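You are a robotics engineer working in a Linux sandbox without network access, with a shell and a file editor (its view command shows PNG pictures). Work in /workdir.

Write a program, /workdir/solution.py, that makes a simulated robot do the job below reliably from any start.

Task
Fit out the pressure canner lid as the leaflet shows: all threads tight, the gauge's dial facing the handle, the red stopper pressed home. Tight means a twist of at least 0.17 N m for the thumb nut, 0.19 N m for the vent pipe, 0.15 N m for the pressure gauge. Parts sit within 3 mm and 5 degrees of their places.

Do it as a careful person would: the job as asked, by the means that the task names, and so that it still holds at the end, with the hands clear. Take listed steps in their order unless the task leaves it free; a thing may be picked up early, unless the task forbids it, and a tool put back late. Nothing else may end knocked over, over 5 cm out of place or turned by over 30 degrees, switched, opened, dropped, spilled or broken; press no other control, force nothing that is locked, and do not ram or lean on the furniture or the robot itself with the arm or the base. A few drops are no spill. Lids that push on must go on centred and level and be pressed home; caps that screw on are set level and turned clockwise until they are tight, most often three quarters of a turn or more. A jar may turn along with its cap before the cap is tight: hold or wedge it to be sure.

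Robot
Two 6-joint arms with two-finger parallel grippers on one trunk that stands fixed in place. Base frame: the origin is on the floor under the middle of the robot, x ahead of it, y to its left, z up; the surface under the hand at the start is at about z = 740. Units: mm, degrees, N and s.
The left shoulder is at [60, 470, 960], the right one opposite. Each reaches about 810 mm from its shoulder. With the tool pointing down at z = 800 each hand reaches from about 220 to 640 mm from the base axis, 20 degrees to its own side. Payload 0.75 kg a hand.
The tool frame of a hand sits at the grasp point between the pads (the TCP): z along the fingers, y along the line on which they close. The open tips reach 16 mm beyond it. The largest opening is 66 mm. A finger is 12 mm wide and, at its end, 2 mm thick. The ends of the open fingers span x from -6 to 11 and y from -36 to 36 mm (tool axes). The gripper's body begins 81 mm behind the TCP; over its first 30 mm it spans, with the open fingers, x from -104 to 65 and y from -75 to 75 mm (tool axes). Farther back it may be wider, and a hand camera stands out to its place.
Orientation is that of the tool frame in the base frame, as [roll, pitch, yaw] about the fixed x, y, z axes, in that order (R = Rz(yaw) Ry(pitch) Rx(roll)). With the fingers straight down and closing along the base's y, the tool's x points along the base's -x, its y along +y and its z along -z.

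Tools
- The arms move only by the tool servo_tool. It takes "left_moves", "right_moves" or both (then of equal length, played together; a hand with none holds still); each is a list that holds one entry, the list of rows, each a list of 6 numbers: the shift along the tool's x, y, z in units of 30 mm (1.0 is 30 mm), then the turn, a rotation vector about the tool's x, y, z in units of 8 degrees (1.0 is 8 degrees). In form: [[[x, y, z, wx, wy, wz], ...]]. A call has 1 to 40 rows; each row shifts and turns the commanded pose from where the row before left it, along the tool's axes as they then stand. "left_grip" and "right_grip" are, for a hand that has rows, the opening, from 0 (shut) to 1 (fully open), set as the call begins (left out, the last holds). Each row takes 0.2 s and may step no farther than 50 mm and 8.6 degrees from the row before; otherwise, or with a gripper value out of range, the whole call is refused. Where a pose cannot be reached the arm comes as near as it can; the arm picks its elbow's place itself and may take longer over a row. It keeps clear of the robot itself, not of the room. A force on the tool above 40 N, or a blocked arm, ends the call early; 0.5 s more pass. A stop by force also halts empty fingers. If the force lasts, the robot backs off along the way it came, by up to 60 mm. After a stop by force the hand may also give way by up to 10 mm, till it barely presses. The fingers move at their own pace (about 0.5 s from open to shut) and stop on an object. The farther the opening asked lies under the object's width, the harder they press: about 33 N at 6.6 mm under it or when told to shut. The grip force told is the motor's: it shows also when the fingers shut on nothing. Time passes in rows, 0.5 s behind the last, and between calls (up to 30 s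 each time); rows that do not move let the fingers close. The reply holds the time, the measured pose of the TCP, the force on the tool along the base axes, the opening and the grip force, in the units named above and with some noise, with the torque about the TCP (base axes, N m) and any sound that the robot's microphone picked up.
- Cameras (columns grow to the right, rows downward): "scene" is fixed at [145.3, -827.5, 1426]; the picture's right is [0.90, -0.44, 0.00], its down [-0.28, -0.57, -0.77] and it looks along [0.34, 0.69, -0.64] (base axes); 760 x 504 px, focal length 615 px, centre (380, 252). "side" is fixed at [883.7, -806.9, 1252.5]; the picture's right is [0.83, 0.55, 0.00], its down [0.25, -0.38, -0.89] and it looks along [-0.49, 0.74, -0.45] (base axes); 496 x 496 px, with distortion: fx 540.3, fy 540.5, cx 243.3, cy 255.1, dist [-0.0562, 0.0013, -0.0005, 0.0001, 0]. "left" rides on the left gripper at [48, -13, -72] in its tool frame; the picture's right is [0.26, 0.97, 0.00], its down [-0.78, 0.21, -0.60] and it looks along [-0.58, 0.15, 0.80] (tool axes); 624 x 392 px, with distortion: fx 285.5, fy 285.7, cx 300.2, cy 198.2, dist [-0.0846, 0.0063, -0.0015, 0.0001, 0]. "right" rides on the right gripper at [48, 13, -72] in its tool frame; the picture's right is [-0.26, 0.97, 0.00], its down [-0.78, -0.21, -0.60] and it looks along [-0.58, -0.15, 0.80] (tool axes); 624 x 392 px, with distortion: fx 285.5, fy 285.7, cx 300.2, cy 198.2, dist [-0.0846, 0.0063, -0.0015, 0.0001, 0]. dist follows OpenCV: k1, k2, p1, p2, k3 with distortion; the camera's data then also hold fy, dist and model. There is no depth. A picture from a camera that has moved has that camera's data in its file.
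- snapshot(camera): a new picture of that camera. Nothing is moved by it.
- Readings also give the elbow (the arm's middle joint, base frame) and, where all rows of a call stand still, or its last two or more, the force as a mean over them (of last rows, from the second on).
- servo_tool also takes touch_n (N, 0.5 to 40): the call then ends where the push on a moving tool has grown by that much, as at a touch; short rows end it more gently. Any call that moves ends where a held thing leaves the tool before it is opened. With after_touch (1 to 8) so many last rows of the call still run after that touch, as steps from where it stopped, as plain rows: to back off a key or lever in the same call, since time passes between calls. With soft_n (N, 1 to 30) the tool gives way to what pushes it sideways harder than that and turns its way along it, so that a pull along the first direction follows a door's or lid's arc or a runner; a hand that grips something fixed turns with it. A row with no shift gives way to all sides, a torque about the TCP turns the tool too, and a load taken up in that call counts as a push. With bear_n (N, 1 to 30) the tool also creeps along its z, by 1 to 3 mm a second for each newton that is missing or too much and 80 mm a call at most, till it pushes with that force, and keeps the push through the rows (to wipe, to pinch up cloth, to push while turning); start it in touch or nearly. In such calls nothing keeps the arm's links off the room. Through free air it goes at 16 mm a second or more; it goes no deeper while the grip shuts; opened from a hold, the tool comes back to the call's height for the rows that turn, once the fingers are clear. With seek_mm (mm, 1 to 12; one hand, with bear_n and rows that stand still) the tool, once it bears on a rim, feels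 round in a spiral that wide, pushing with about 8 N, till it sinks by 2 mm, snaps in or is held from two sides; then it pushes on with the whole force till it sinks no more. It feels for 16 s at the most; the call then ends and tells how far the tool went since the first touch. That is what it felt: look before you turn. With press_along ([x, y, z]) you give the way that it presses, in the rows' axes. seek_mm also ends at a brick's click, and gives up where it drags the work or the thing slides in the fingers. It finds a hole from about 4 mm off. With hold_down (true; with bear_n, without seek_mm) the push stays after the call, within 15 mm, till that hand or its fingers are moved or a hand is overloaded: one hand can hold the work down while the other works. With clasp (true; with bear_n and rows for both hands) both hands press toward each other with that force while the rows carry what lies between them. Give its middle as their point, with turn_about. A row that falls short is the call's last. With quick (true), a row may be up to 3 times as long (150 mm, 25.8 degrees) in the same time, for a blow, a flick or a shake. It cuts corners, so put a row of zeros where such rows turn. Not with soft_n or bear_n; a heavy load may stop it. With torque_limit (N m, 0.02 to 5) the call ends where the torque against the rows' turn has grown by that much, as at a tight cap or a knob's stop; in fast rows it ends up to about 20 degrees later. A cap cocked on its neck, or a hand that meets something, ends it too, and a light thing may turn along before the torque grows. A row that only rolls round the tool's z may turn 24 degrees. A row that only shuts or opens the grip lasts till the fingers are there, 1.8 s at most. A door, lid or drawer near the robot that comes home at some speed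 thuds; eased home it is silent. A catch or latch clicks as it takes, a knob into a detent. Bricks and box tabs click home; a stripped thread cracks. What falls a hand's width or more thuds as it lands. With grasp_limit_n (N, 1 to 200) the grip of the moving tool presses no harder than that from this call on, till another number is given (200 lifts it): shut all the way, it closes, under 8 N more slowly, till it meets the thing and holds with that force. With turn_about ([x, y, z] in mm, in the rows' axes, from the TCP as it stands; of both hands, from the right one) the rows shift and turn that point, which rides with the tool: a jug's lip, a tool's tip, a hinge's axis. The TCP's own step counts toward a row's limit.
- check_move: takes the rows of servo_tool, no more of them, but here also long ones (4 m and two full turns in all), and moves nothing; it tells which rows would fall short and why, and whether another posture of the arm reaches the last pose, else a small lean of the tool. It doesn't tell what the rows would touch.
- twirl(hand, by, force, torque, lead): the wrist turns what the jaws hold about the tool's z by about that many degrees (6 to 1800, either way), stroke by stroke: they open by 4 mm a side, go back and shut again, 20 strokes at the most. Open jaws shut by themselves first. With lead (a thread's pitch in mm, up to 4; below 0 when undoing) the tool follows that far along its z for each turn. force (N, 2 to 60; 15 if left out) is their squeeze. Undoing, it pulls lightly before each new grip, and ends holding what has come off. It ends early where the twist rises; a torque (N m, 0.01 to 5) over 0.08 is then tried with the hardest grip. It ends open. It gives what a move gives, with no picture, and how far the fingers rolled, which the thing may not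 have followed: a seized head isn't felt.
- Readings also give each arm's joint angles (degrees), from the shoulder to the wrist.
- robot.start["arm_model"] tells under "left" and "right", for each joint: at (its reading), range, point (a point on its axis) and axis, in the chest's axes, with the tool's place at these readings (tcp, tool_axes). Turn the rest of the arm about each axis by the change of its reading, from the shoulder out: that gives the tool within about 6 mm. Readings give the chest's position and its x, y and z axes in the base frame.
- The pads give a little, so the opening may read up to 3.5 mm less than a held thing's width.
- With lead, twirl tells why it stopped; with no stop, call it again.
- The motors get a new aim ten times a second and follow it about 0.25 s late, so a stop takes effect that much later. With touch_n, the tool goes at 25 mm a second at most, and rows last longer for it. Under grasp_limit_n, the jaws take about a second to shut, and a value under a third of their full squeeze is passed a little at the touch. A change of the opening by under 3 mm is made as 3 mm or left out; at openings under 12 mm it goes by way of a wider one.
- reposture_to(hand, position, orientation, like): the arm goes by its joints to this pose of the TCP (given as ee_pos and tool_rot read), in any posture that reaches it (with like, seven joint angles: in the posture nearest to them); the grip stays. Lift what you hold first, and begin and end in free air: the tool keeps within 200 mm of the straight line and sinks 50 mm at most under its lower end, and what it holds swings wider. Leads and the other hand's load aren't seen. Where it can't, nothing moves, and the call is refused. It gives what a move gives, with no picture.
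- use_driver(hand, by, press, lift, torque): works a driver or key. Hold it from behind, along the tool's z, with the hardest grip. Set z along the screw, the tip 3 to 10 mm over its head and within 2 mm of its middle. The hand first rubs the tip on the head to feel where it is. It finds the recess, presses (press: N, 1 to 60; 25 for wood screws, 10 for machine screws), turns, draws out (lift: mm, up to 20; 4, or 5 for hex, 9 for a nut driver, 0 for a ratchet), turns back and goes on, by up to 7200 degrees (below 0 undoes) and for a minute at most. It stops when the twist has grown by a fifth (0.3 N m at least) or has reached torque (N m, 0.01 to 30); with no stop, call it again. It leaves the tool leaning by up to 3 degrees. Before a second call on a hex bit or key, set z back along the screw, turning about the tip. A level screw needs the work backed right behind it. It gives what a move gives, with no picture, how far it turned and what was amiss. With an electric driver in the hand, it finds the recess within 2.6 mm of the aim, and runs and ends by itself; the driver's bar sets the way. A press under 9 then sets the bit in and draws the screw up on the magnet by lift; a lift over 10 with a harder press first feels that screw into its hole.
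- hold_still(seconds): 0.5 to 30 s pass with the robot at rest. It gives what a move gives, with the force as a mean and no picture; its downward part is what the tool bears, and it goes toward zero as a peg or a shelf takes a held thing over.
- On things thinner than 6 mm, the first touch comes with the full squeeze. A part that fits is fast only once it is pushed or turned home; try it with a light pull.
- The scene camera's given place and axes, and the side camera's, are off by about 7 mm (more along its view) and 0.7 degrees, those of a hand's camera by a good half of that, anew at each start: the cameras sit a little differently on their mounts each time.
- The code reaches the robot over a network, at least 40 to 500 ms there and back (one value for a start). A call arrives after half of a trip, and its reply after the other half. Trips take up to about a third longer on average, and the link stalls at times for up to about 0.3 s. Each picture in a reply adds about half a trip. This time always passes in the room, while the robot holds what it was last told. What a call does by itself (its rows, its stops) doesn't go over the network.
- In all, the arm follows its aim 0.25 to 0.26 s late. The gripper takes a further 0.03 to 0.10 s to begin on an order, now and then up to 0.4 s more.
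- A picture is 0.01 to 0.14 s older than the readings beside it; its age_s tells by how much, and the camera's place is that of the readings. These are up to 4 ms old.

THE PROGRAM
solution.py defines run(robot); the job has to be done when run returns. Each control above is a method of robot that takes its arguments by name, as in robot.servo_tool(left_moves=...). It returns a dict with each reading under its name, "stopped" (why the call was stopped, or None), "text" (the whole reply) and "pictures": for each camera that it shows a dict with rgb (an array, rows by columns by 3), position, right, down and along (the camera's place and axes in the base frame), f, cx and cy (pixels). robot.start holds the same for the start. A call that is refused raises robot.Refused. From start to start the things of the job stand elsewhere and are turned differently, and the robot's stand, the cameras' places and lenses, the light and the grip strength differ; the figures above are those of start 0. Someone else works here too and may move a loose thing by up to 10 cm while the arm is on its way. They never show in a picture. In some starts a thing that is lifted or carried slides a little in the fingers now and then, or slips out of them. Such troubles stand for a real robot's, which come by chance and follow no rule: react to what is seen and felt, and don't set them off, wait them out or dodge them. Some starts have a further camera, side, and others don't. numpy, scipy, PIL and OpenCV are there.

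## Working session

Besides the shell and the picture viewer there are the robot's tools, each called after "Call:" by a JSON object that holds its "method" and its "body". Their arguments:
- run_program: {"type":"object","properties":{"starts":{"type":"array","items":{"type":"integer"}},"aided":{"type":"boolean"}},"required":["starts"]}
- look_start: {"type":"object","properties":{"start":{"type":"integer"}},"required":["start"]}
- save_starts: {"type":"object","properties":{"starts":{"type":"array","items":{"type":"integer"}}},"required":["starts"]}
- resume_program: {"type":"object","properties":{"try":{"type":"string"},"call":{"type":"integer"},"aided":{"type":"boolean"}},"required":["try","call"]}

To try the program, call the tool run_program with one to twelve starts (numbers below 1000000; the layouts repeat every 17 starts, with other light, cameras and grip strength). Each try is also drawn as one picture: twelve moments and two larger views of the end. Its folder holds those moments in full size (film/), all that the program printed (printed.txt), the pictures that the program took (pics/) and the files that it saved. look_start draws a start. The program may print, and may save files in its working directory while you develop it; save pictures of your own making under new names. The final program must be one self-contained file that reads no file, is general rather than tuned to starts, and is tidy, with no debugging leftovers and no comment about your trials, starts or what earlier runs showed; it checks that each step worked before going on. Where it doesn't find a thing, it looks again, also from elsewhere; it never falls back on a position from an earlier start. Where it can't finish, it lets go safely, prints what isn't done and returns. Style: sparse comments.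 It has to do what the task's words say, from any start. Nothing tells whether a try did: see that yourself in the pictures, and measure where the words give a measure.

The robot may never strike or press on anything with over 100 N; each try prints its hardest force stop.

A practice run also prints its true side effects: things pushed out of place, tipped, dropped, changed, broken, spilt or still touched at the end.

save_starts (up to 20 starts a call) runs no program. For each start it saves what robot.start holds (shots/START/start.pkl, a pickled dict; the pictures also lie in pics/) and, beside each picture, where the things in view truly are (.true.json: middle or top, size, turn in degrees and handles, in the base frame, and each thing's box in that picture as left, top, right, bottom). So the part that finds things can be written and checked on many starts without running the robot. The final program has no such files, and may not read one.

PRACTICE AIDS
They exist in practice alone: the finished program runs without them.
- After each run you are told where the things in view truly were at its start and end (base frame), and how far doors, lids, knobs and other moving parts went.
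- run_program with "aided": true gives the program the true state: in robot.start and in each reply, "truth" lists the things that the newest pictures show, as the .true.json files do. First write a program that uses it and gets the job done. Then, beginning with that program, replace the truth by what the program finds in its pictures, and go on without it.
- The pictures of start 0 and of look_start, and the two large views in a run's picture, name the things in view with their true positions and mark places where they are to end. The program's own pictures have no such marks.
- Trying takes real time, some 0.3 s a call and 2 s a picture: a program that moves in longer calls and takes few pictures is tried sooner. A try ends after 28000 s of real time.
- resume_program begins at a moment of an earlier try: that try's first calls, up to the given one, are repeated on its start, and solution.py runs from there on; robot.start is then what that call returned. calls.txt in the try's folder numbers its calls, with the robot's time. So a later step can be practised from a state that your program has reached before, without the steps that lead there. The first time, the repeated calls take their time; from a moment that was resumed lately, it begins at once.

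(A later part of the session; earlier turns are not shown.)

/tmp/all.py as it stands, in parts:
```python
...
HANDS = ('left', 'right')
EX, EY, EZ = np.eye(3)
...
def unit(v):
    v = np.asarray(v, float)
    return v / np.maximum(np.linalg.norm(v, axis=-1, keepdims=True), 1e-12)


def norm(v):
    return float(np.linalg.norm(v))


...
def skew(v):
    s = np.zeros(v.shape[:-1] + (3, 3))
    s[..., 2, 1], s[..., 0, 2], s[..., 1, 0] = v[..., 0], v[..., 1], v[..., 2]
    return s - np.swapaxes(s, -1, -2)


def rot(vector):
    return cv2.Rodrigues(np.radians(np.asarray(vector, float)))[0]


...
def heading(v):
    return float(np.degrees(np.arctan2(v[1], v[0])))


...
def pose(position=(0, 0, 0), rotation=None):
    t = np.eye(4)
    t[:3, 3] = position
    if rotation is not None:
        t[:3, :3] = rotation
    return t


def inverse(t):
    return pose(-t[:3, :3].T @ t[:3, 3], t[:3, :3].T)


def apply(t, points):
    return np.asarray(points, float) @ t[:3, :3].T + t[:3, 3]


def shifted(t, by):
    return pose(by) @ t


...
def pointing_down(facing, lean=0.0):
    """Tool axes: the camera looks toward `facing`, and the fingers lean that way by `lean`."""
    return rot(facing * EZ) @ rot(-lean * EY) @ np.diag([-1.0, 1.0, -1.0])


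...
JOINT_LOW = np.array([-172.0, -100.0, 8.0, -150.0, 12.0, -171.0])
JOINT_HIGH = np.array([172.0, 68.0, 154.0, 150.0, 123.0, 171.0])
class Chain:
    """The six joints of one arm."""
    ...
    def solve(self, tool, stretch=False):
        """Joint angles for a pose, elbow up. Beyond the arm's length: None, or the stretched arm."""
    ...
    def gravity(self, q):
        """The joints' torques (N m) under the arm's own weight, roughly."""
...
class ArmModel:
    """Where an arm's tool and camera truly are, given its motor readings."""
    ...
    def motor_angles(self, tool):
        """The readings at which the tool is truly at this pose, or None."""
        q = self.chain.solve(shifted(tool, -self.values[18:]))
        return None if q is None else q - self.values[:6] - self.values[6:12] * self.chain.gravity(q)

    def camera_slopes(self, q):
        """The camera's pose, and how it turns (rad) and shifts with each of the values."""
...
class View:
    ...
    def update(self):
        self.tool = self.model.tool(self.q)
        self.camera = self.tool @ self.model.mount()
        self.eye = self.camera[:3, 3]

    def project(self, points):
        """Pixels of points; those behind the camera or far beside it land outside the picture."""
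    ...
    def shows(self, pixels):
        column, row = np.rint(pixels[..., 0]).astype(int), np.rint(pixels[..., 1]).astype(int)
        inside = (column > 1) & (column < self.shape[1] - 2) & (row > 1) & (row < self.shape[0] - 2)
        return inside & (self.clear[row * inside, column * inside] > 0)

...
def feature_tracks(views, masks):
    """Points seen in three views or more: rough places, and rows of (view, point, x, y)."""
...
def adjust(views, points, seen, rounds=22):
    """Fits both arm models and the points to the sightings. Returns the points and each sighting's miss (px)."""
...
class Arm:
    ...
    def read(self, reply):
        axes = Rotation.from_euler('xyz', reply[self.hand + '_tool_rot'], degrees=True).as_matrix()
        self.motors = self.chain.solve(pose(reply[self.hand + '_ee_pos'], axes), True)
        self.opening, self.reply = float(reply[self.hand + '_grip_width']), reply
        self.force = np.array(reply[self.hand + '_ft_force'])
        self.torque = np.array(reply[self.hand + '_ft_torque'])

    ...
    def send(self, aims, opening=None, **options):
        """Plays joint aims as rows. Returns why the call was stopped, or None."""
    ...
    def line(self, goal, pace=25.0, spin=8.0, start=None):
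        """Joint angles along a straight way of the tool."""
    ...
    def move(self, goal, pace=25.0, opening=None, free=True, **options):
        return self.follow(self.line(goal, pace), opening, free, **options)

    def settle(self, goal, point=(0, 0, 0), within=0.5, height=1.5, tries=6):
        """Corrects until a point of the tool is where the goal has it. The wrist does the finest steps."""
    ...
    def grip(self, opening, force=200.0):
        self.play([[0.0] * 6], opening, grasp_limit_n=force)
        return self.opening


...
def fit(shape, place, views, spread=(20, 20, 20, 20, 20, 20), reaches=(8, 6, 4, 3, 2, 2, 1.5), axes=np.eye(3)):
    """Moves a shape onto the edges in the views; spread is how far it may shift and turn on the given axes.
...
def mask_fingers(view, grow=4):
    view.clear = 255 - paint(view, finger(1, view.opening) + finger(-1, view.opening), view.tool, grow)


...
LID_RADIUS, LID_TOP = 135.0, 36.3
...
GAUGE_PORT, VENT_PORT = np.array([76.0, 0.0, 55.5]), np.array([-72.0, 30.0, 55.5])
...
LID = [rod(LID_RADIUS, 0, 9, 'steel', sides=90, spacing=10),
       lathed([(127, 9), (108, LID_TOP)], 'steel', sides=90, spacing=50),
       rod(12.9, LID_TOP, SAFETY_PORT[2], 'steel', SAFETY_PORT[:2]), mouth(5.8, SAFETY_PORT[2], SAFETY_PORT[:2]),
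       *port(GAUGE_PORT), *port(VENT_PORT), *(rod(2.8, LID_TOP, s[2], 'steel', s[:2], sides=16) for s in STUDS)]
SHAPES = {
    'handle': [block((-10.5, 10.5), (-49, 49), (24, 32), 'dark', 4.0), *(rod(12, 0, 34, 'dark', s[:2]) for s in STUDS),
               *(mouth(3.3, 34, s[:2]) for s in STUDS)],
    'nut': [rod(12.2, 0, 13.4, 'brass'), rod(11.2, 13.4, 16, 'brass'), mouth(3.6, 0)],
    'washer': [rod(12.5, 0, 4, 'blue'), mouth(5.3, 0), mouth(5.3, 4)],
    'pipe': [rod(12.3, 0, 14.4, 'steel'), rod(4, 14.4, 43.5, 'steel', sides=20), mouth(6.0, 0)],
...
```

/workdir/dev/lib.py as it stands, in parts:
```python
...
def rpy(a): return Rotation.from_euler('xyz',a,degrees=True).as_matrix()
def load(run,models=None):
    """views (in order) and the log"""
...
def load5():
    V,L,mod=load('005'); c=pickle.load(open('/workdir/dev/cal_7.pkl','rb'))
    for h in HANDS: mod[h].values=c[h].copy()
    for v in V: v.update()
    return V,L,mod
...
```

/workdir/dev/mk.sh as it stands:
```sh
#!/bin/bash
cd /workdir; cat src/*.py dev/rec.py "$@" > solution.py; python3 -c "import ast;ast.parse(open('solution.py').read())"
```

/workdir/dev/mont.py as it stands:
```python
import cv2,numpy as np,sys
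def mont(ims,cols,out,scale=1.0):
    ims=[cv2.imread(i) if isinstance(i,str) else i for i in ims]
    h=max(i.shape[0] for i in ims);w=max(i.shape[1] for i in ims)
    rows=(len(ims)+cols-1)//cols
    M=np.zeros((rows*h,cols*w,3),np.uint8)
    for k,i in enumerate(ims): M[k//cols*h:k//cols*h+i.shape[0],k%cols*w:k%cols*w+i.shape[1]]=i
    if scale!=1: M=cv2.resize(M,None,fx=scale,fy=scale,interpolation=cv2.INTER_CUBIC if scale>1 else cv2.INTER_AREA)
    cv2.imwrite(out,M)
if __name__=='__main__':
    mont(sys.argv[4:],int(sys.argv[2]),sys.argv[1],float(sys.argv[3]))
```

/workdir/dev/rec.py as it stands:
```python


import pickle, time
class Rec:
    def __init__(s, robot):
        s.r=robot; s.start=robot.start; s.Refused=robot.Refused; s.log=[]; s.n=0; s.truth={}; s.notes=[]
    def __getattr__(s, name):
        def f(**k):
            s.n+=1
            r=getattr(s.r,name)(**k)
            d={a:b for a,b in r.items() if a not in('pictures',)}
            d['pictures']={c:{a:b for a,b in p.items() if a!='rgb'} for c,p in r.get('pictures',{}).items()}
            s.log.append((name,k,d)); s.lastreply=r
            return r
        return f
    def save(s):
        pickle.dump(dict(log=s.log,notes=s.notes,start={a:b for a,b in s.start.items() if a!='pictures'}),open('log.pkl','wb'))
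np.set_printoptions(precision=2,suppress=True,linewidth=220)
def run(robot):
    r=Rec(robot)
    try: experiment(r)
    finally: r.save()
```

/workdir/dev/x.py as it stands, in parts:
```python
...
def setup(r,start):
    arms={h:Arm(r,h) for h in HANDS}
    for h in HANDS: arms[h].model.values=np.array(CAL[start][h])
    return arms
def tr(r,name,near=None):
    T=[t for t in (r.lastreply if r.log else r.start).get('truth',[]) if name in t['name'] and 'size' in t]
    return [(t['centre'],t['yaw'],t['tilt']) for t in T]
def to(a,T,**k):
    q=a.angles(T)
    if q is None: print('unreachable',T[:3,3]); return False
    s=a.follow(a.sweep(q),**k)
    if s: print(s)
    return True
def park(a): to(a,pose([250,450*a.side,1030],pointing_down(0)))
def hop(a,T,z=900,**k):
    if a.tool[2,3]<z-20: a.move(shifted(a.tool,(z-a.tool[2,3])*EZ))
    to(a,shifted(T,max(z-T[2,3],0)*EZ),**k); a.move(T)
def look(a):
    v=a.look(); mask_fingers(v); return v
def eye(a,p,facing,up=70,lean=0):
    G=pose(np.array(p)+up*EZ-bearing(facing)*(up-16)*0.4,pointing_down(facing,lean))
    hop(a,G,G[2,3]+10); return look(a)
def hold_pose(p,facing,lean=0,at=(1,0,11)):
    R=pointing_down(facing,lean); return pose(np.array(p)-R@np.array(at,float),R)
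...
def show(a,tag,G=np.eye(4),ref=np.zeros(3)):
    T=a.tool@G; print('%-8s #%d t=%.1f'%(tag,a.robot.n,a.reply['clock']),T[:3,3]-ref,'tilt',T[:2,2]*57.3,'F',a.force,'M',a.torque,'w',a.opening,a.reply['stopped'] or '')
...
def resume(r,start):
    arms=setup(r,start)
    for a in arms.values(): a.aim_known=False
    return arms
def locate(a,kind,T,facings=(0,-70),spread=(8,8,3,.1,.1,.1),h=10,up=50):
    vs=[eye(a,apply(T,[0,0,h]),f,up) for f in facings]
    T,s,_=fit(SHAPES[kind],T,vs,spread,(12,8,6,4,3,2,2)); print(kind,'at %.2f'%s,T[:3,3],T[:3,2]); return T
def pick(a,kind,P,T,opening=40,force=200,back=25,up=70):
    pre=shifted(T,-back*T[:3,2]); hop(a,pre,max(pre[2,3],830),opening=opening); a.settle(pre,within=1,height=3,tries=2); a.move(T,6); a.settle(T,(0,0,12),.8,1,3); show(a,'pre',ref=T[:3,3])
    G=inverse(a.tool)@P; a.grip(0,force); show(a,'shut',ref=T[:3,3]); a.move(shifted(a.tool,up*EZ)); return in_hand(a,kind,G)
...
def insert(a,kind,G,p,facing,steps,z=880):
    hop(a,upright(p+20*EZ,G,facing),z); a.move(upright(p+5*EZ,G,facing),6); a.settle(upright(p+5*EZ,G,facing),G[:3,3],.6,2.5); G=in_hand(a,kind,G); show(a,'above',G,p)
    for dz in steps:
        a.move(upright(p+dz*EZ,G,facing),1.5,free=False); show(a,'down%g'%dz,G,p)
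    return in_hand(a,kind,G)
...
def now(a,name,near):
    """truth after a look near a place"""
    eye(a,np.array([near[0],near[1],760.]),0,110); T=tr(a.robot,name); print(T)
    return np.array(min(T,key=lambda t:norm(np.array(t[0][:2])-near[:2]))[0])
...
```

```bash
cd /workdir && cat > dev/e9.py <<'E'
def experiment(r):
    arms=setup(r,7); rng=np.random.default_rng(1)
    for b in arms.values(): park(b)
    out=[]
    for h,p in(('left',(430,60,900)),('right',(400,-300,880))):
        a=arms[h]; to(a,pose(p,pointing_down(-30*a.side))); base=a.aim.copy()
        def step(d,rows=1,waits=0):
            a.send([a.aim+d*(k+1)/rows for k in range(rows)]); out.append((h,a.reply['clock'],*a.aim,*a.motors))
            for _ in range(waits): a.send([a.aim]); out.append((h,a.reply['clock'],*a.aim,*a.motors))
        one=np.ones(6)
        for s in(1,-1): step(3*s*one,1,4)
        for s in(1,-1):
            for k in range(22): step(0.14*s*one)
        for s in(1,-1,1,-1): step(3*s*one,10,3)
        for s in(1,-1):
            for k in range(8): step(0.45*s*one,1,1)
        park(a)
    pickle.dump(out,open('id.pkl','wb'))
E
dev/mk.sh dev/x.py dev/e9.py
```

```text
(no output)
```

Call:
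{"method": "run_program", "body": {"starts": [7]}}

```text
start 7: the program ran to its end; ended at 194 s after 210 calls; force stops 0; side effects: none; picture: runs/010_start7/film.png
truly, at the start (base frame, mm): canner lid middle [406.0, 19.0, 780.0], turned -90.0 degrees; bridge handle middle [550.0, 289.0, 763.0], turned 38.0 degrees; sealing washer middle [375.0, 310.0, 759.0], turned -90.0 degrees; sealing washer middle [375.0, 250.0, 759.0], turned -90.0 degrees; pressure regulator middle [281.0, -238.0, 773.0], turned 161.0 degrees; weight ring middle [399.0, -377.0, 755.0], turned 94.0 degrees; weight ring middle [328.0, -378.0, 755.0], turned 89.0 degrees; thumb nut middle [310.0, 368.0, 758.0], turned 61.0 degrees; thumb nut middle [265.0, 349.0, 758.0], turned 159.0 degrees; vent pipe middle [445.0, 373.0, 759.0], turned 67.0 degrees; pressure gauge middle [512.0, -240.0, 761.0], turned 114.0 degrees; safety stopper middle [328.0, 404.0, 751.0], turned -178.0 degrees; canner parts board middle [405.0, 280.0, 751.0], turned -90.0 degrees; canner lid leaflet middle [684.0, -34.0, 873.0], turned -88.0 degrees; canner parts board middle [403.0, -277.0, 749.0], turned -94.0 degrees
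truly, at the end (base frame, mm): canner lid middle [406.0, 19.0, 780.0], turned -90.0 degrees; bridge handle middle [550.0, 289.0, 763.0], turned 38.0 degrees; sealing washer middle [375.0, 310.0, 759.0], turned -90.0 degrees; sealing washer middle [375.0, 250.0, 759.0], turned -90.0 degrees; pressure regulator middle [281.0, -238.0, 773.0], turned 161.0 degrees; weight ring middle [399.0, -377.0, 755.0], turned 94.0 degrees; weight ring middle [328.0, -378.0, 755.0], turned 89.0 degrees; thumb nut middle [310.0, 368.0, 758.0], turned 61.0 degrees; thumb nut middle [265.0, 349.0, 758.0], turned 159.0 degrees; vent pipe middle [445.0, 373.0, 759.0], turned 67.0 degrees; pressure gauge middle [512.0, -240.0, 761.0], turned 114.0 degrees; safety stopper middle [328.0, 404.0, 751.0], turned -178.0 degrees; canner parts board middle [405.0, 280.0, 751.0], turned -90.0 degrees; canner parts board middle [403.0, -277.0, 749.0], turned -94.0 degrees; blue t-shirt middle [585.0, -566.0, 768.0], its own corners (two of the hem, then the upper outer ends) [[522.0, -548.0, 742.0], [551.0, -635.0, 742.0], [581.0, -662.0, 741.0], [541.0, -484.0, 741.0]], the middle of its top edge [685.0, -587.0, 742.0], 20% lying open
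```

```bash
cd /workdir && cat >> dev/lib.py <<'E'
def plot(series,w=900,h=240,title='',dots=True):
    im=np.full((h,w,3),255,np.uint8); X=np.concatenate([s[0] for s in series]);Y=np.concatenate([s[1] for s in series])
    x0,x1,y0,y1=X.min(),X.max(),Y.min(),Y.max(); px=lambda x,y:np.c_[30+(x-x0)/(x1-x0+1e-9)*(w-40),h-10-(y-y0)/(y1-y0+1e-9)*(h-20)].round().astype(np.int32)
    st=10**np.floor(np.log10((y1-y0)/2+1e-9)); st*=5 if (y1-y0)/st>12 else 1
    for g in np.arange(np.ceil(y0/st),y1/st)*st:
        p=px(np.array([x0,x1]),np.array([g,g])); cv2.line(im,tuple(p[0].tolist()),tuple(p[1].tolist()),(225,225,225)); cv2.putText(im,'%g'%round(g,4),(0,int(p[0][1])),0,.33,(0,0,0))
    for (x,y),c in zip(series,[(200,0,0),(0,0,220),(0,150,0),(0,150,200),(150,0,150),(0,0,0)]*9):
        p=px(np.array(x),np.array(y)); cv2.polylines(im,[p],False,c,1,cv2.LINE_AA)
        if dots:
            for q in p: cv2.circle(im,tuple(q.tolist()),2,c,-1)
    cv2.putText(im,title,(40,12),0,.45,(0,0,0)); return im
E
python3 - <<'E'
exec(open('/workdir/dev/lib.py').read())
o=pickle.load(open(glob.glob('runs/010*')[0]+'/id.pkl','rb')); ims=[]
for j in range(6):
    for h in HANDS:
        A=np.array([x[1:] for x in o if x[0]==h]); n=np.arange(len(A)); m=A[:,1+j].mean()
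        ims.append(plot([(n,A[:,1+j]-m),(n,A[:,7+j]-m),(n,A[:,1+j]-A[:,7+j])],title='%s q%d'%(h,j+1),h=260))
mont(ims,2,'v/a.png')
E
```

```text
(no output)
```

View /workdir/v/a.png

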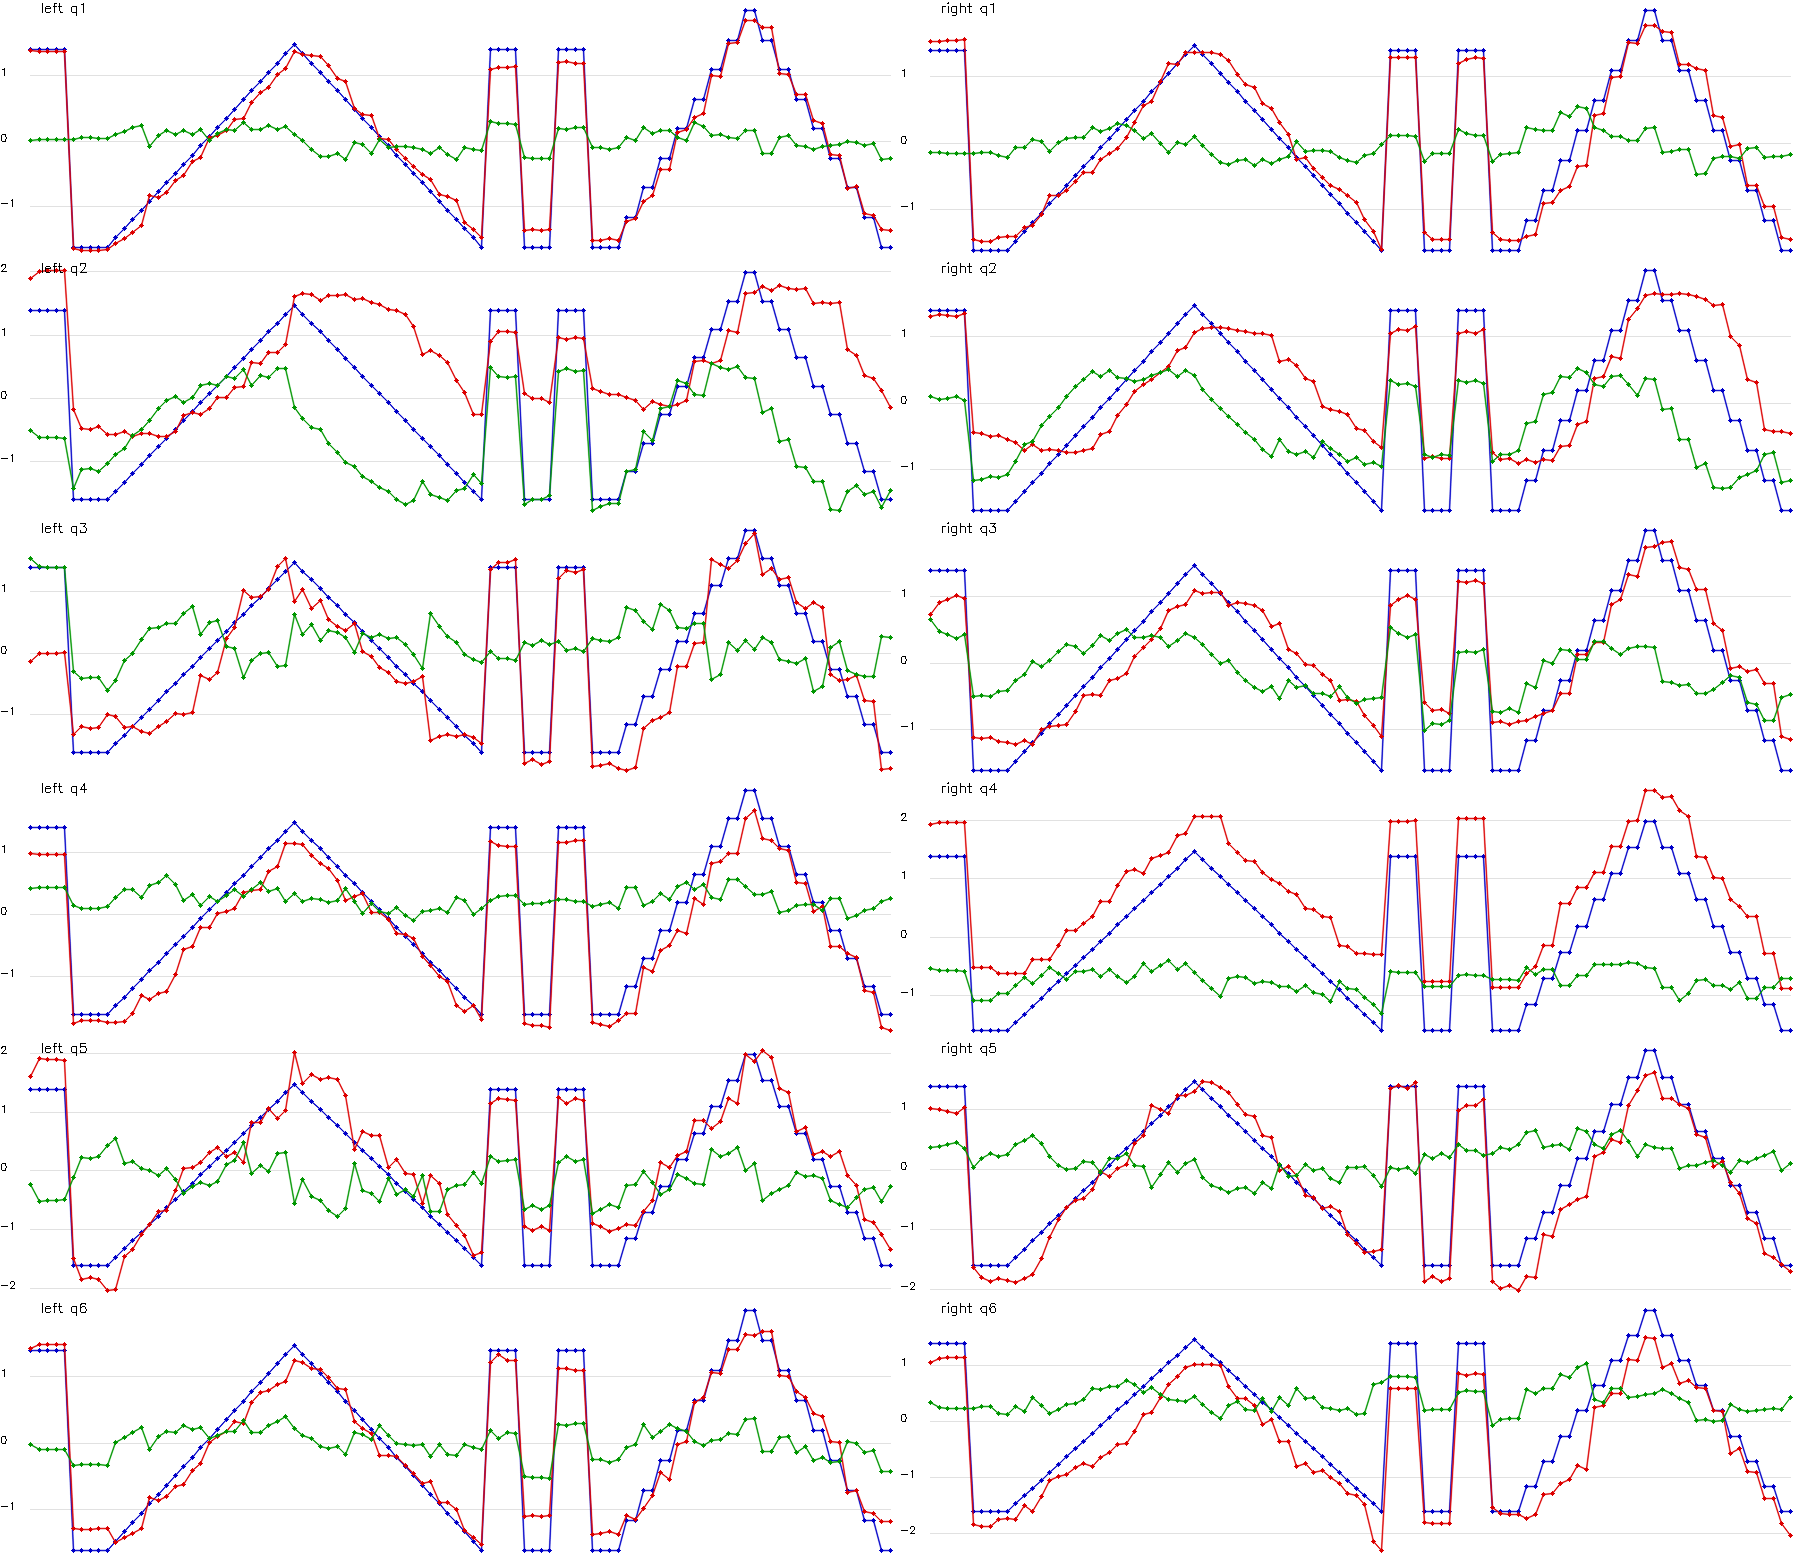

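```bash
cd /workdir && cat >> dev/x.py <<'E'
def find_lid(r,a,guess=None):
    if guess is None:
        eye(a,np.array([380,60*a.side,800.]),-30*a.side,130); c,yaw,_=[t for t in tr(r,'canner lid') if t[0][2]<800][0]; guess=pose([c[0]+1,c[1]+1,741.5],rot((yaw+90.5)*EZ))
    vs=[eye(a,apply(guess,[-30,30*a.side,60]),f*a.side,u) for f,u in((-20,90),(-80,75))]
    T,s,_=fit(LID,guess,vs,(8,8,1.5,.1,.1,4)); print('lid %.2f'%s,T[:3,3],'%.2f'%heading(T[:3,0])); return T
def opened(a,w=45,up=50):
    a.grip(w); a.move(shifted(a.tool,up*EZ))
E
cat > dev/e10.py <<'E'
def experiment(r):
    arms=resume(r,7); a=arms['left']; park(a)
    lid=find_lid(r,a)
    # slide the lid by the handle
    T=hold_pose(apply(lid,[0,15,LID_TOP+27]),heading(lid[:3,0])-90,0,(2,0,9))
    hop(a,shifted(T,25*EZ),850,opening=45); a.move(T,6); a.settle(T,within=1,tries=2); a.grip(0); show(a,'bar',ref=T[:3,3])
    for k in(1,2,3):
        a.move(shifted(T,[-27*k,0,0]),5,free=False); show(a,'drag',ref=T[:3,3])
    opened(a); lid=find_lid(r,a); print(tr(r,'canner lid')[0])
    for near,site in(((375,250),GAUGE_PORT),((375,310),VENT_PORT)):
        c=now(a,'washer',near); P=locate(a,'washer',pose(c-[0,0,.5]),h=2)
        G=pick(a,'washer',P,hold_pose(apply(P,[0,0,2]),0,0,(2,0,12.5)))
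        p=apply(lid,site); G=insert(a,'washer',G,p,-45,(1,-2,-5,-8))
        opened(a); look(a); print(tr(r,'washer'),tr(r,'canner lid')[0])
    # where the pads hold
    c=now(a,'nut',(310,368))
    for x,z in((-9,11),(-6,11),(-3,11),(0,11),(4,11),(8,11),(11,11),(14,11),(2,14),(2,17)):
        c=now0=np.array(min(tr(r,'nut'),key=lambda t:norm(np.array(t[0])-c))[0]); 
        T=hold_pose(c+[0,.8,1],0,0,(x,0,z)); hop(a,shifted(T,12*EZ),T[2,3]+12,opening=40); a.move(T,5); a.settle(T,(0,0,12),.6,1,3)
        v=look(a); P,s,_=fit(SHAPES['nut'],pose(c-[0,0,7]),[v],(3,3,.5,.1,.1,.1)); g=apply(inverse(v.tool)@P,[0,0,8])
        w1=a.grip(0,6); w2=a.grip(0,200); v=look(a); P,s,_=fit(SHAPES['nut'],P,[v],(6,3,.5,.1,.1,.1),(20,12,8,4,2,2)); print('pad',g,w1,w2,apply(inverse(v.tool)@P,[0,0,8]),'%.2f'%s)
        a.grip(40); look(a)
    opened(a)
E
dev/mk.sh dev/x.py dev/e10.py; tail -1 runs/009_start7/calls.txt
```

```text
219 263.8 s snapshot
```

Call:
{"method": "resume_program", "body": {"try": "009_start7", "call": 219, "aided": true}}

```text
start 7: the program crashed; ended at 323 s after 52 calls; force stops 0; side effects: canner washer1 is still touched; picture: runs/011_start7/film.png
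truly, at the start (base frame, mm): canner lid middle [406.0, 19.0, 780.0], turned -90.0 degrees; bridge handle middle [550.0, 289.0, 763.0], turned 38.0 degrees; sealing washer middle [375.0, 310.0, 759.0], turned -90.0 degrees; sealing washer middle [375.0, 250.0, 759.0], turned -90.0 degrees; pressure regulator middle [281.0, -238.0, 773.0], turned 161.0 degrees; weight ring middle [399.0, -377.0, 755.0], turned 94.0 degrees; weight ring middle [328.0, -378.0, 755.0], turned 89.0 degrees; thumb nut middle [310.0, 368.0, 758.0], turned 61.0 degrees; thumb nut middle [265.0, 349.0, 758.0], turned 159.0 degrees; vent pipe middle [445.0, 373.0, 759.0], turned 67.0 degrees; pressure gauge middle [512.0, -240.0, 761.0], turned 114.0 degrees; safety stopper middle [328.0, 404.0, 751.0], turned -178.0 degrees; canner parts board middle [405.0, 280.0, 751.0], turned -90.0 degrees; canner lid leaflet middle [684.0, -34.0, 873.0], turned -88.0 degrees; canner parts board middle [403.0, -277.0, 749.0], turned -94.0 degrees
truly, at the end (base frame, mm): canner lid middle [360.0, -3.0, 780.0], turned -88.0 degrees; bridge handle middle [360.0, -3.0, 793.0], turned -89.0 degrees; sealing washer middle [375.0, 310.0, 759.0], turned -90.0 degrees; sealing washer middle [378.0, 252.0, 865.0], turned -90.0 degrees; pressure regulator middle [281.0, -238.0, 773.0], turned 161.0 degrees; weight ring middle [399.0, -377.0, 755.0], turned 94.0 degrees; weight ring middle [328.0, -378.0, 755.0], turned 89.0 degrees; thumb nut middle [310.0, 368.0, 758.0], turned 61.0 degrees; thumb nut middle [357.0, 55.0, 818.0], turned 121.0 degrees; vent pipe middle [445.0, 373.0, 759.0], turned 67.0 degrees; pressure gauge middle [512.0, -240.0, 761.0], turned 114.0 degrees; safety stopper middle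 [328.0, 404.0, 751.0], turned -178.0 degrees; canner parts board middle [405.0, 280.0, 751.0], turned -90.0 degrees; canner parts board middle [403.0, -277.0, 749.0], turned -94.0 degrees; canner lid leaflet middle [684.0, -34.0, 873.0], turned -88.0 degrees; blue t-shirt middle [585.0, -566.0, 768.0], its own corners (two of the hem, then the upper outer ends) [[522.0, -548.0, 742.0], [551.0, -635.0, 742.0], [581.0, -662.0, 741.0], [541.0, -484.0, 741.0]], the middle of its top edge [685.0, -587.0, 742.0], 20% lying open
lid 0.43 [425.42  -8.53 741.29] -2.18
bar      #16 t=282.3 [-1.94  6.63 -6.64] tilt [-0.96  2.15] F [ 12.2 -15.2  -1.5] M [-0.1   0.02 -0.01] w 21.1 
drag     #17 t=284.1 [-11.1   10.99  -6.59] tilt [ 0.6  -0.19] F [ 23.8 -23.9  -4.5] M [ 0.32  0.32 -0.02] w 21.1 
drag     #18 t=286.5 [-35.13  14.81  -6.55] tilt [ 0.58 -0.12] F [ 20.6 -19.8  -6.1] M [-0.01  0.03  0.16] w 21.1 
drag     #19 t=289.1 [-64.59  14.29  -6.28] tilt [0.48 0.02] F [ 16.9 -17.7  -4.8] M [ 0.16 -0.23  0.24] w 21.1 
lid 0.45 [360.06  -1.19 741.67] 2.17
([360.0, -3.0, 780.0], -88.0, 0)
[([375.0, 310.0, 759.0], -90.0, 0), ([375.0, 250.0, 759.0], -90.0, 0)]
washer at 0.81 [375.21 251.46 758.63] [ 0. -0.  1.]
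pre      #48 t=319.3 [0.56 0.09 1.59] tilt [ 0.54 -0.3 ] F [ 4.9 -3.7 -5.4] M [-0.08 -0.03  0.03] w 40.0 
shut     #49 t=320.3 [0.85 0.89 1.69] tilt [ 0.55 -0.21] F [ 4.7 -3.  -0.2] M [ 0.   -0.11 -0.04] w 23.7 
in hand washer 0.81 [ 2.22  0.19 16.75] was [ 2.72 -0.01 16.07] turn [ 0.01 -0.9  -0.  ] open 23.7
unreachable [437.6   -0.02 880.  ]
Traceback (most recent call last):
  File "solution.py", line 697, in run
    try: experiment(r)
         ~~~~~~~~~~^^^
  File "solution.py", line 786, in experiment
    p=apply(lid,site); G=insert(a,'washer',G,p,-45,(1,-2,-5,-8))
                         ~~~~~~^^^^^^^^^^^^^^^^^^^^^^^^^^^^^^^^^
  File "solution.py", line 748, in insert
    hop(a,upright(p+20*EZ,G,facing),z); a.move(upright(p+5*EZ,G,facing),6); a.settle(upright(p+5*EZ,G,facing),G[:3,3],.6,2.5); G=in_hand(a,kind,G); show(a,'above',G,p)
    ~~~^^^^^^^^^^^^^^^^^^^^^^^^^^^^^^^
  File "solution.py", line 716, in hop
    to(a,shifted(T,max(z-T[2,3],0)*EZ),**k); a.move(T)
                                             ~~~~~~^^^
  File "solution.py", line 468, in move
    return self.follow(self.line(goal, pace), opening, free, **options)
                       ~~~~~~~~~^^^^^^^^^^^^
  File "solution.py", line 456, in line
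    raise Trouble('a pose is beyond the reach of the %s arm' % self.hand)
<run_path>.Trouble: a pose is beyond the reach of the left arm
```

```bash
cd /workdir && cat > dev/t8.py <<'E'
exec(open('/workdir/dev/lib.py').read())
ims=[];D=[]
for run in ('005_start7','006_start7','010_start7','004_start7'):
  try: L=pickle.load(open('runs/%s/log.pkl'%run,'rb')); L['start']['left_ee_pos']; L['log'][0][1].items()
  except Exception as e: print(run,e); continue
  for h in HANDS:
    ch=Chain(h); P=lambda d:pose(d[h+'_ee_pos'],rpy(d[h+'_tool_rot']))
    T=P(L['start']); qa=ch.solve(T,True); q0=qa.copy(); R=[]
    for n,(name,k,d) in enumerate(L['log']):
        if name=='reposture_to' and k['hand']==h: break
        if name!='servo_tool' or h+'_moves' not in k: continue
        if d['stopped']: break
        way=np.zeros(6);runl=np.zeros(6)
        for r in k[h+'_moves'][0]:
            T=T@pose(np.array(r[:3])*30,rot(np.array(r[3:])*8)); q1=ch.solve(T,True); st=q1-qa; qa=q1
            mv=np.abs(st)>0.02; runl=np.where(mv,np.where(np.sign(st)==way,runl,0)+np.abs(st),runl); way=np.where(mv,np.sign(st),way)
        q=ch.solve(P(d),True); R.append((qa-q,way*(runl>1)*(np.abs(q-q0)>0.5),ch.gravity(q),st)); q0=q
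    if len(R)<30: continue
    R=np.array(R); print(run,h,len(R),'g range',R[:,2].min(0),R[:,2].max(0))
    for j in range(6):
        ok=R[:,1,j]!=0; lag,w,g,st=R[ok,:,j].T
        if ok.sum()<12: continue
        A=np.c_[np.ones(len(w)),g,w,w*np.abs(g),st]; pr=np.diag([.01,.5,.01,.5,.5]) if j in(1,2,3,4) else np.diag([.01,1e3,.01,1e3,.5])
        if j in(3,4): pr=np.diag([.01,.02,.01,.05,.5])
        c=np.linalg.solve(A.T@A+pr,A.T@lag); print('  q%d n%3d'%(j+1,len(w)),'const %.2f g %.3f band %.2f band_g %.3f last %.3f'%tuple(c),'sd %.2f'%np.std(A@c-lag))
E
python3 dev/t8.py
```

```text
005_start7 left 135 g range [ 0.    1.52  1.94 -0.19 -0.22 -0.  ] [0.   8.7  3.97 0.25 0.33 0.  ]
  q1 n 30 const -0.07 g 0.000 band 0.14 band_g 0.000 last -0.053 sd 0.17
  q2 n 57 const 0.74 g -0.141 band 0.60 band_g 0.028 last 0.002 sd 0.24
  q3 n 55 const 0.21 g -0.080 band 0.30 band_g 0.009 last 0.055 sd 0.46
  q4 n 18 const -0.03 g 0.857 band -0.02 band_g 0.242 last 0.135 sd 0.41
  q5 n 62 const -0.04 g 0.209 band 0.20 band_g -0.145 last 0.028 sd 0.35
  q6 n 35 const 0.18 g -0.000 band 0.28 band_g 0.000 last -0.004 sd 0.34
005_start7 right 98 g range [ 0.    1.46  2.24 -0.19 -0.22 -0.  ] [0.   8.86 4.06 0.25 0.33 0.  ]
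  q1 n 21 const 0.14 g 0.000 band 0.30 band_g 0.000 last -0.110 sd 0.27
  q2 n 40 const 0.32 g -0.100 band 0.10 band_g 0.089 last 0.023 sd 0.28
  q3 n 40 const -0.77 g 0.172 band 0.81 band_g -0.135 last 0.053 sd 0.37
  q4 n 24 const -0.45 g 0.318 band 0.06 band_g 0.105 last 0.115 sd 0.31
  q5 n 44 const 0.15 g -0.845 band 0.17 band_g 0.247 last 0.031 sd 0.35
  q6 n 29 const 0.35 g 0.000 band 0.27 band_g -0.000 last 0.004 sd 0.43
006_start7 left 43 g range [ 0.    1.51  3.35 -0.04 -0.02 -0.  ] [0.   9.5  3.83 0.01 0.01 0.  ]
  q3 n 13 const 0.71 g -0.298 band 1.32 band_g -0.260 last 0.130 sd 0.42
  q5 n 16 const 0.14 g 1.287 band 0.17 band_g 0.516 last 0.070 sd 0.38
010_start7 left 105 g range [ 0.    1.51  3.61 -0.02 -0.12 -0.  ] [0.   9.14 3.83 0.02 0.01 0.  ]
010_start7 right 105 g range [ 0.    1.51  2.85 -0.02 -0.11 -0.  ] [0.   5.91 3.82 0.01 0.01 0.  ]
004_start7 list indices must be integers or slices, not str
```

```bash
cd /workdir && cat > dev/t9.py <<'E'
exec(open('/workdir/dev/lib.py').read())
V,L,mod=load5()
for v in V: mask_fingers(v,10)
P,S=feature_tracks(V[:18],[v.clear>0 for v in V[:18]]); P,e,play,C=adjust(V[:18],P,S)
good=np.bincount(S[e<1,1].astype(int),minlength=len(P))>=3; P=P[good]; print(len(P),(P[:,2]>770).sum(),(np.abs(P-[650,0,850]).max(1)>400).sum())
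rng=np.random.default_rng(0); P=P[rng.permutation(len(P))[:150]]+[50,-20,0]
m=ArmModel('left'); v=V[0]; v.model=m; v.q=np.array([10,0,90,0,90,0.]); v.update(); mask_fingers(v,12)
cells=np.array([(x,y,755) for x in range(190,740,30) for y in range(-130,540,30) if not(x>600 and y<120)],float)
cands=[]
while len(cands)<2500:
    c=(int(rng.integers(20,53)*10),int(rng.integers(0,48)*10),int(rng.integers(88,104)*10),int(rng.integers(-10,7)*10),int(rng.integers(-6,8)*5),int(rng.integers(-5,6)*5))
    if c[0]>450 and c[2]<930: continue
    T=pose(c[:3],rot(c[3]*EZ)@rot(c[5]*EX)@pointing_down(0,c[4])); q=m.motor_angles(T)
    if q is None or (q<JOINT_LOW+[8,8,20,60,15,30]).any() or (q>JOINT_HIGH-[8,8,10,60,8,30]).any(): continue
    v.q=q; v.update(); d=cells-v.eye; r=np.linalg.norm(d,axis=1)
    cov=v.shows(v.project(cells))*np.clip((520-r)/200,0,1)*np.clip((-d[:,2]/r-0.45)/.3,0,1)
    vis=v.shows(v.project(P))&(np.abs(unit(P-v.eye)@unit([-.8,0,.6]))>0.45)
    cam,sl=m.camera_slopes(q); off=P-cam[:3,3]; loc=off@cam[:3,:3]; dp=np.maximum(loc[:,2:],20)
    lens=np.concatenate([np.eye(2)/dp[:,:,None],-(loc[:,:2]/dp**2)[:,:,None]],2); bp=285/.8*lens@cam[:3,:3].T*vis[:,None,None]
    Jc=np.concatenate([bp@skew(off),-bp],2)@sl
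    cands.append((c,q,cov,np.einsum('nki,nkj->ij',Jc,Jc),np.einsum('nki,nkj->nij',Jc,bp),np.einsum('nki,nkj->nij',bp,bp),vis.sum()))
# what matters: a point seen from a hover pose, against the fingertips afterwards
tests=[]
for x,y,f,l in((400,300,0,0),(450,50,-45,10),(350,0,-50,0),(550,250,-20,30),(300,380,-90,0),(400,100,60,-35)):
    T=pose([x,y,780],pointing_down(f,l)); q=m.motor_angles(T); qh=m.motor_angles(pose([x-20,y,850],pointing_down(-30,max(l,0))))
    cam,sl=m.camera_slopes(qh); a=sl[3:]-skew(T[:3,3]-cam[:3,3])@sl[:3]
    cam,sl=m.camera_slopes(q); b=sl[3:]-skew(T[:3,3]-cam[:3,3])@sl[:3]; b[:,12:18]=0; tests.append(a-b)
tests=np.vstack(tests)
def score(ids):
    A=sum(cands[i][3] for i in ids)+np.diag(1/ArmModel.SPREAD**2); B=sum(cands[i][4] for i in ids); D=np.linalg.inv(sum(cands[i][5] for i in ids)+1e-5*np.eye(3))
    A=A-np.einsum('nij,nkj->ik',B@D,B); err=np.sqrt(np.trace(tests@np.linalg.solve(A,tests.T))/6)
    cov=sum(cands[i][2] for i in ids); few=sum(cands[i][6]<25 for i in ids)
    return np.exp(-cov*.8).mean()*4+err+0.01*few,err,(cov<1).mean(),(cov<2).mean()
ids=list(rng.integers(0,len(cands),12)); best=score(ids)
for it in range(40000):
    j=ids.copy(); j[rng.integers(12)]=rng.integers(len(cands)); s=score(j)
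    if s[0]<best[0]: ids,best=j,s
print(best)
left=list(ids); order=[]; q=np.array([5,-33,126,0,86,7.])
while left:
    k=min(left,key=lambda i:np.abs((cands[i][1]-q)*[2,2,2,1,1,1]).max()); left.remove(k); order.append(k); q=cands[k][1]
print([cands[i][0] for i in order]); print([cands[i][6] for i in order])
cov=sum(cands[i][2] for i in ids)
for x in sorted(set(cells[:,0]))[::-2]: print(int(x),''.join(str(int(min(c,9))) for c in cov[cells[:,0]==x][::-1]))
E
time python3 dev/t9.py
```

```text
217 196 4
(np.float64(0.8841407122321512), np.float64(0.3434898865896349), np.float64(0.03571428571428571), np.float64(0.21683673469387754))
[(340, 420, 970, -30, -10, -25), (380, 410, 990, -90, -25, -5), (420, 460, 980, -90, -5, -5), (490, 230, 950, -80, -15, 15), (520, 280, 980, -60, -30, 25), (450, 10, 930, -80, 35, -10), (260, 0, 970, -100, -15, 0), (380, 0, 1010, 30, -30, -25), (450, 160, 990, 50, -30, -10), (430, 330, 1010, 50, -25, -25), (250, 100, 980, -20, -5, -5), (230, 80, 960, 20, 35, -25)]
[np.int64(94), np.int64(2), np.int64(43), np.int64(94), np.int64(20), np.int64(38), np.int64(30), np.int64(61), np.int64(34), np.int64(77), np.int64(98), np.int64(102)]
730 00011111111100
670 11112222222221
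610 22222333333233
550 22332244343333322333221
490 22233456444444443334311
430 21122345655333433332221
370 12233344564443433331012
310 12234333445433333321111
250 01333223345444333222222
190 00111100112332232211221
real	0m38.430s
user	0m39.671s
sys	0m1.023s
```

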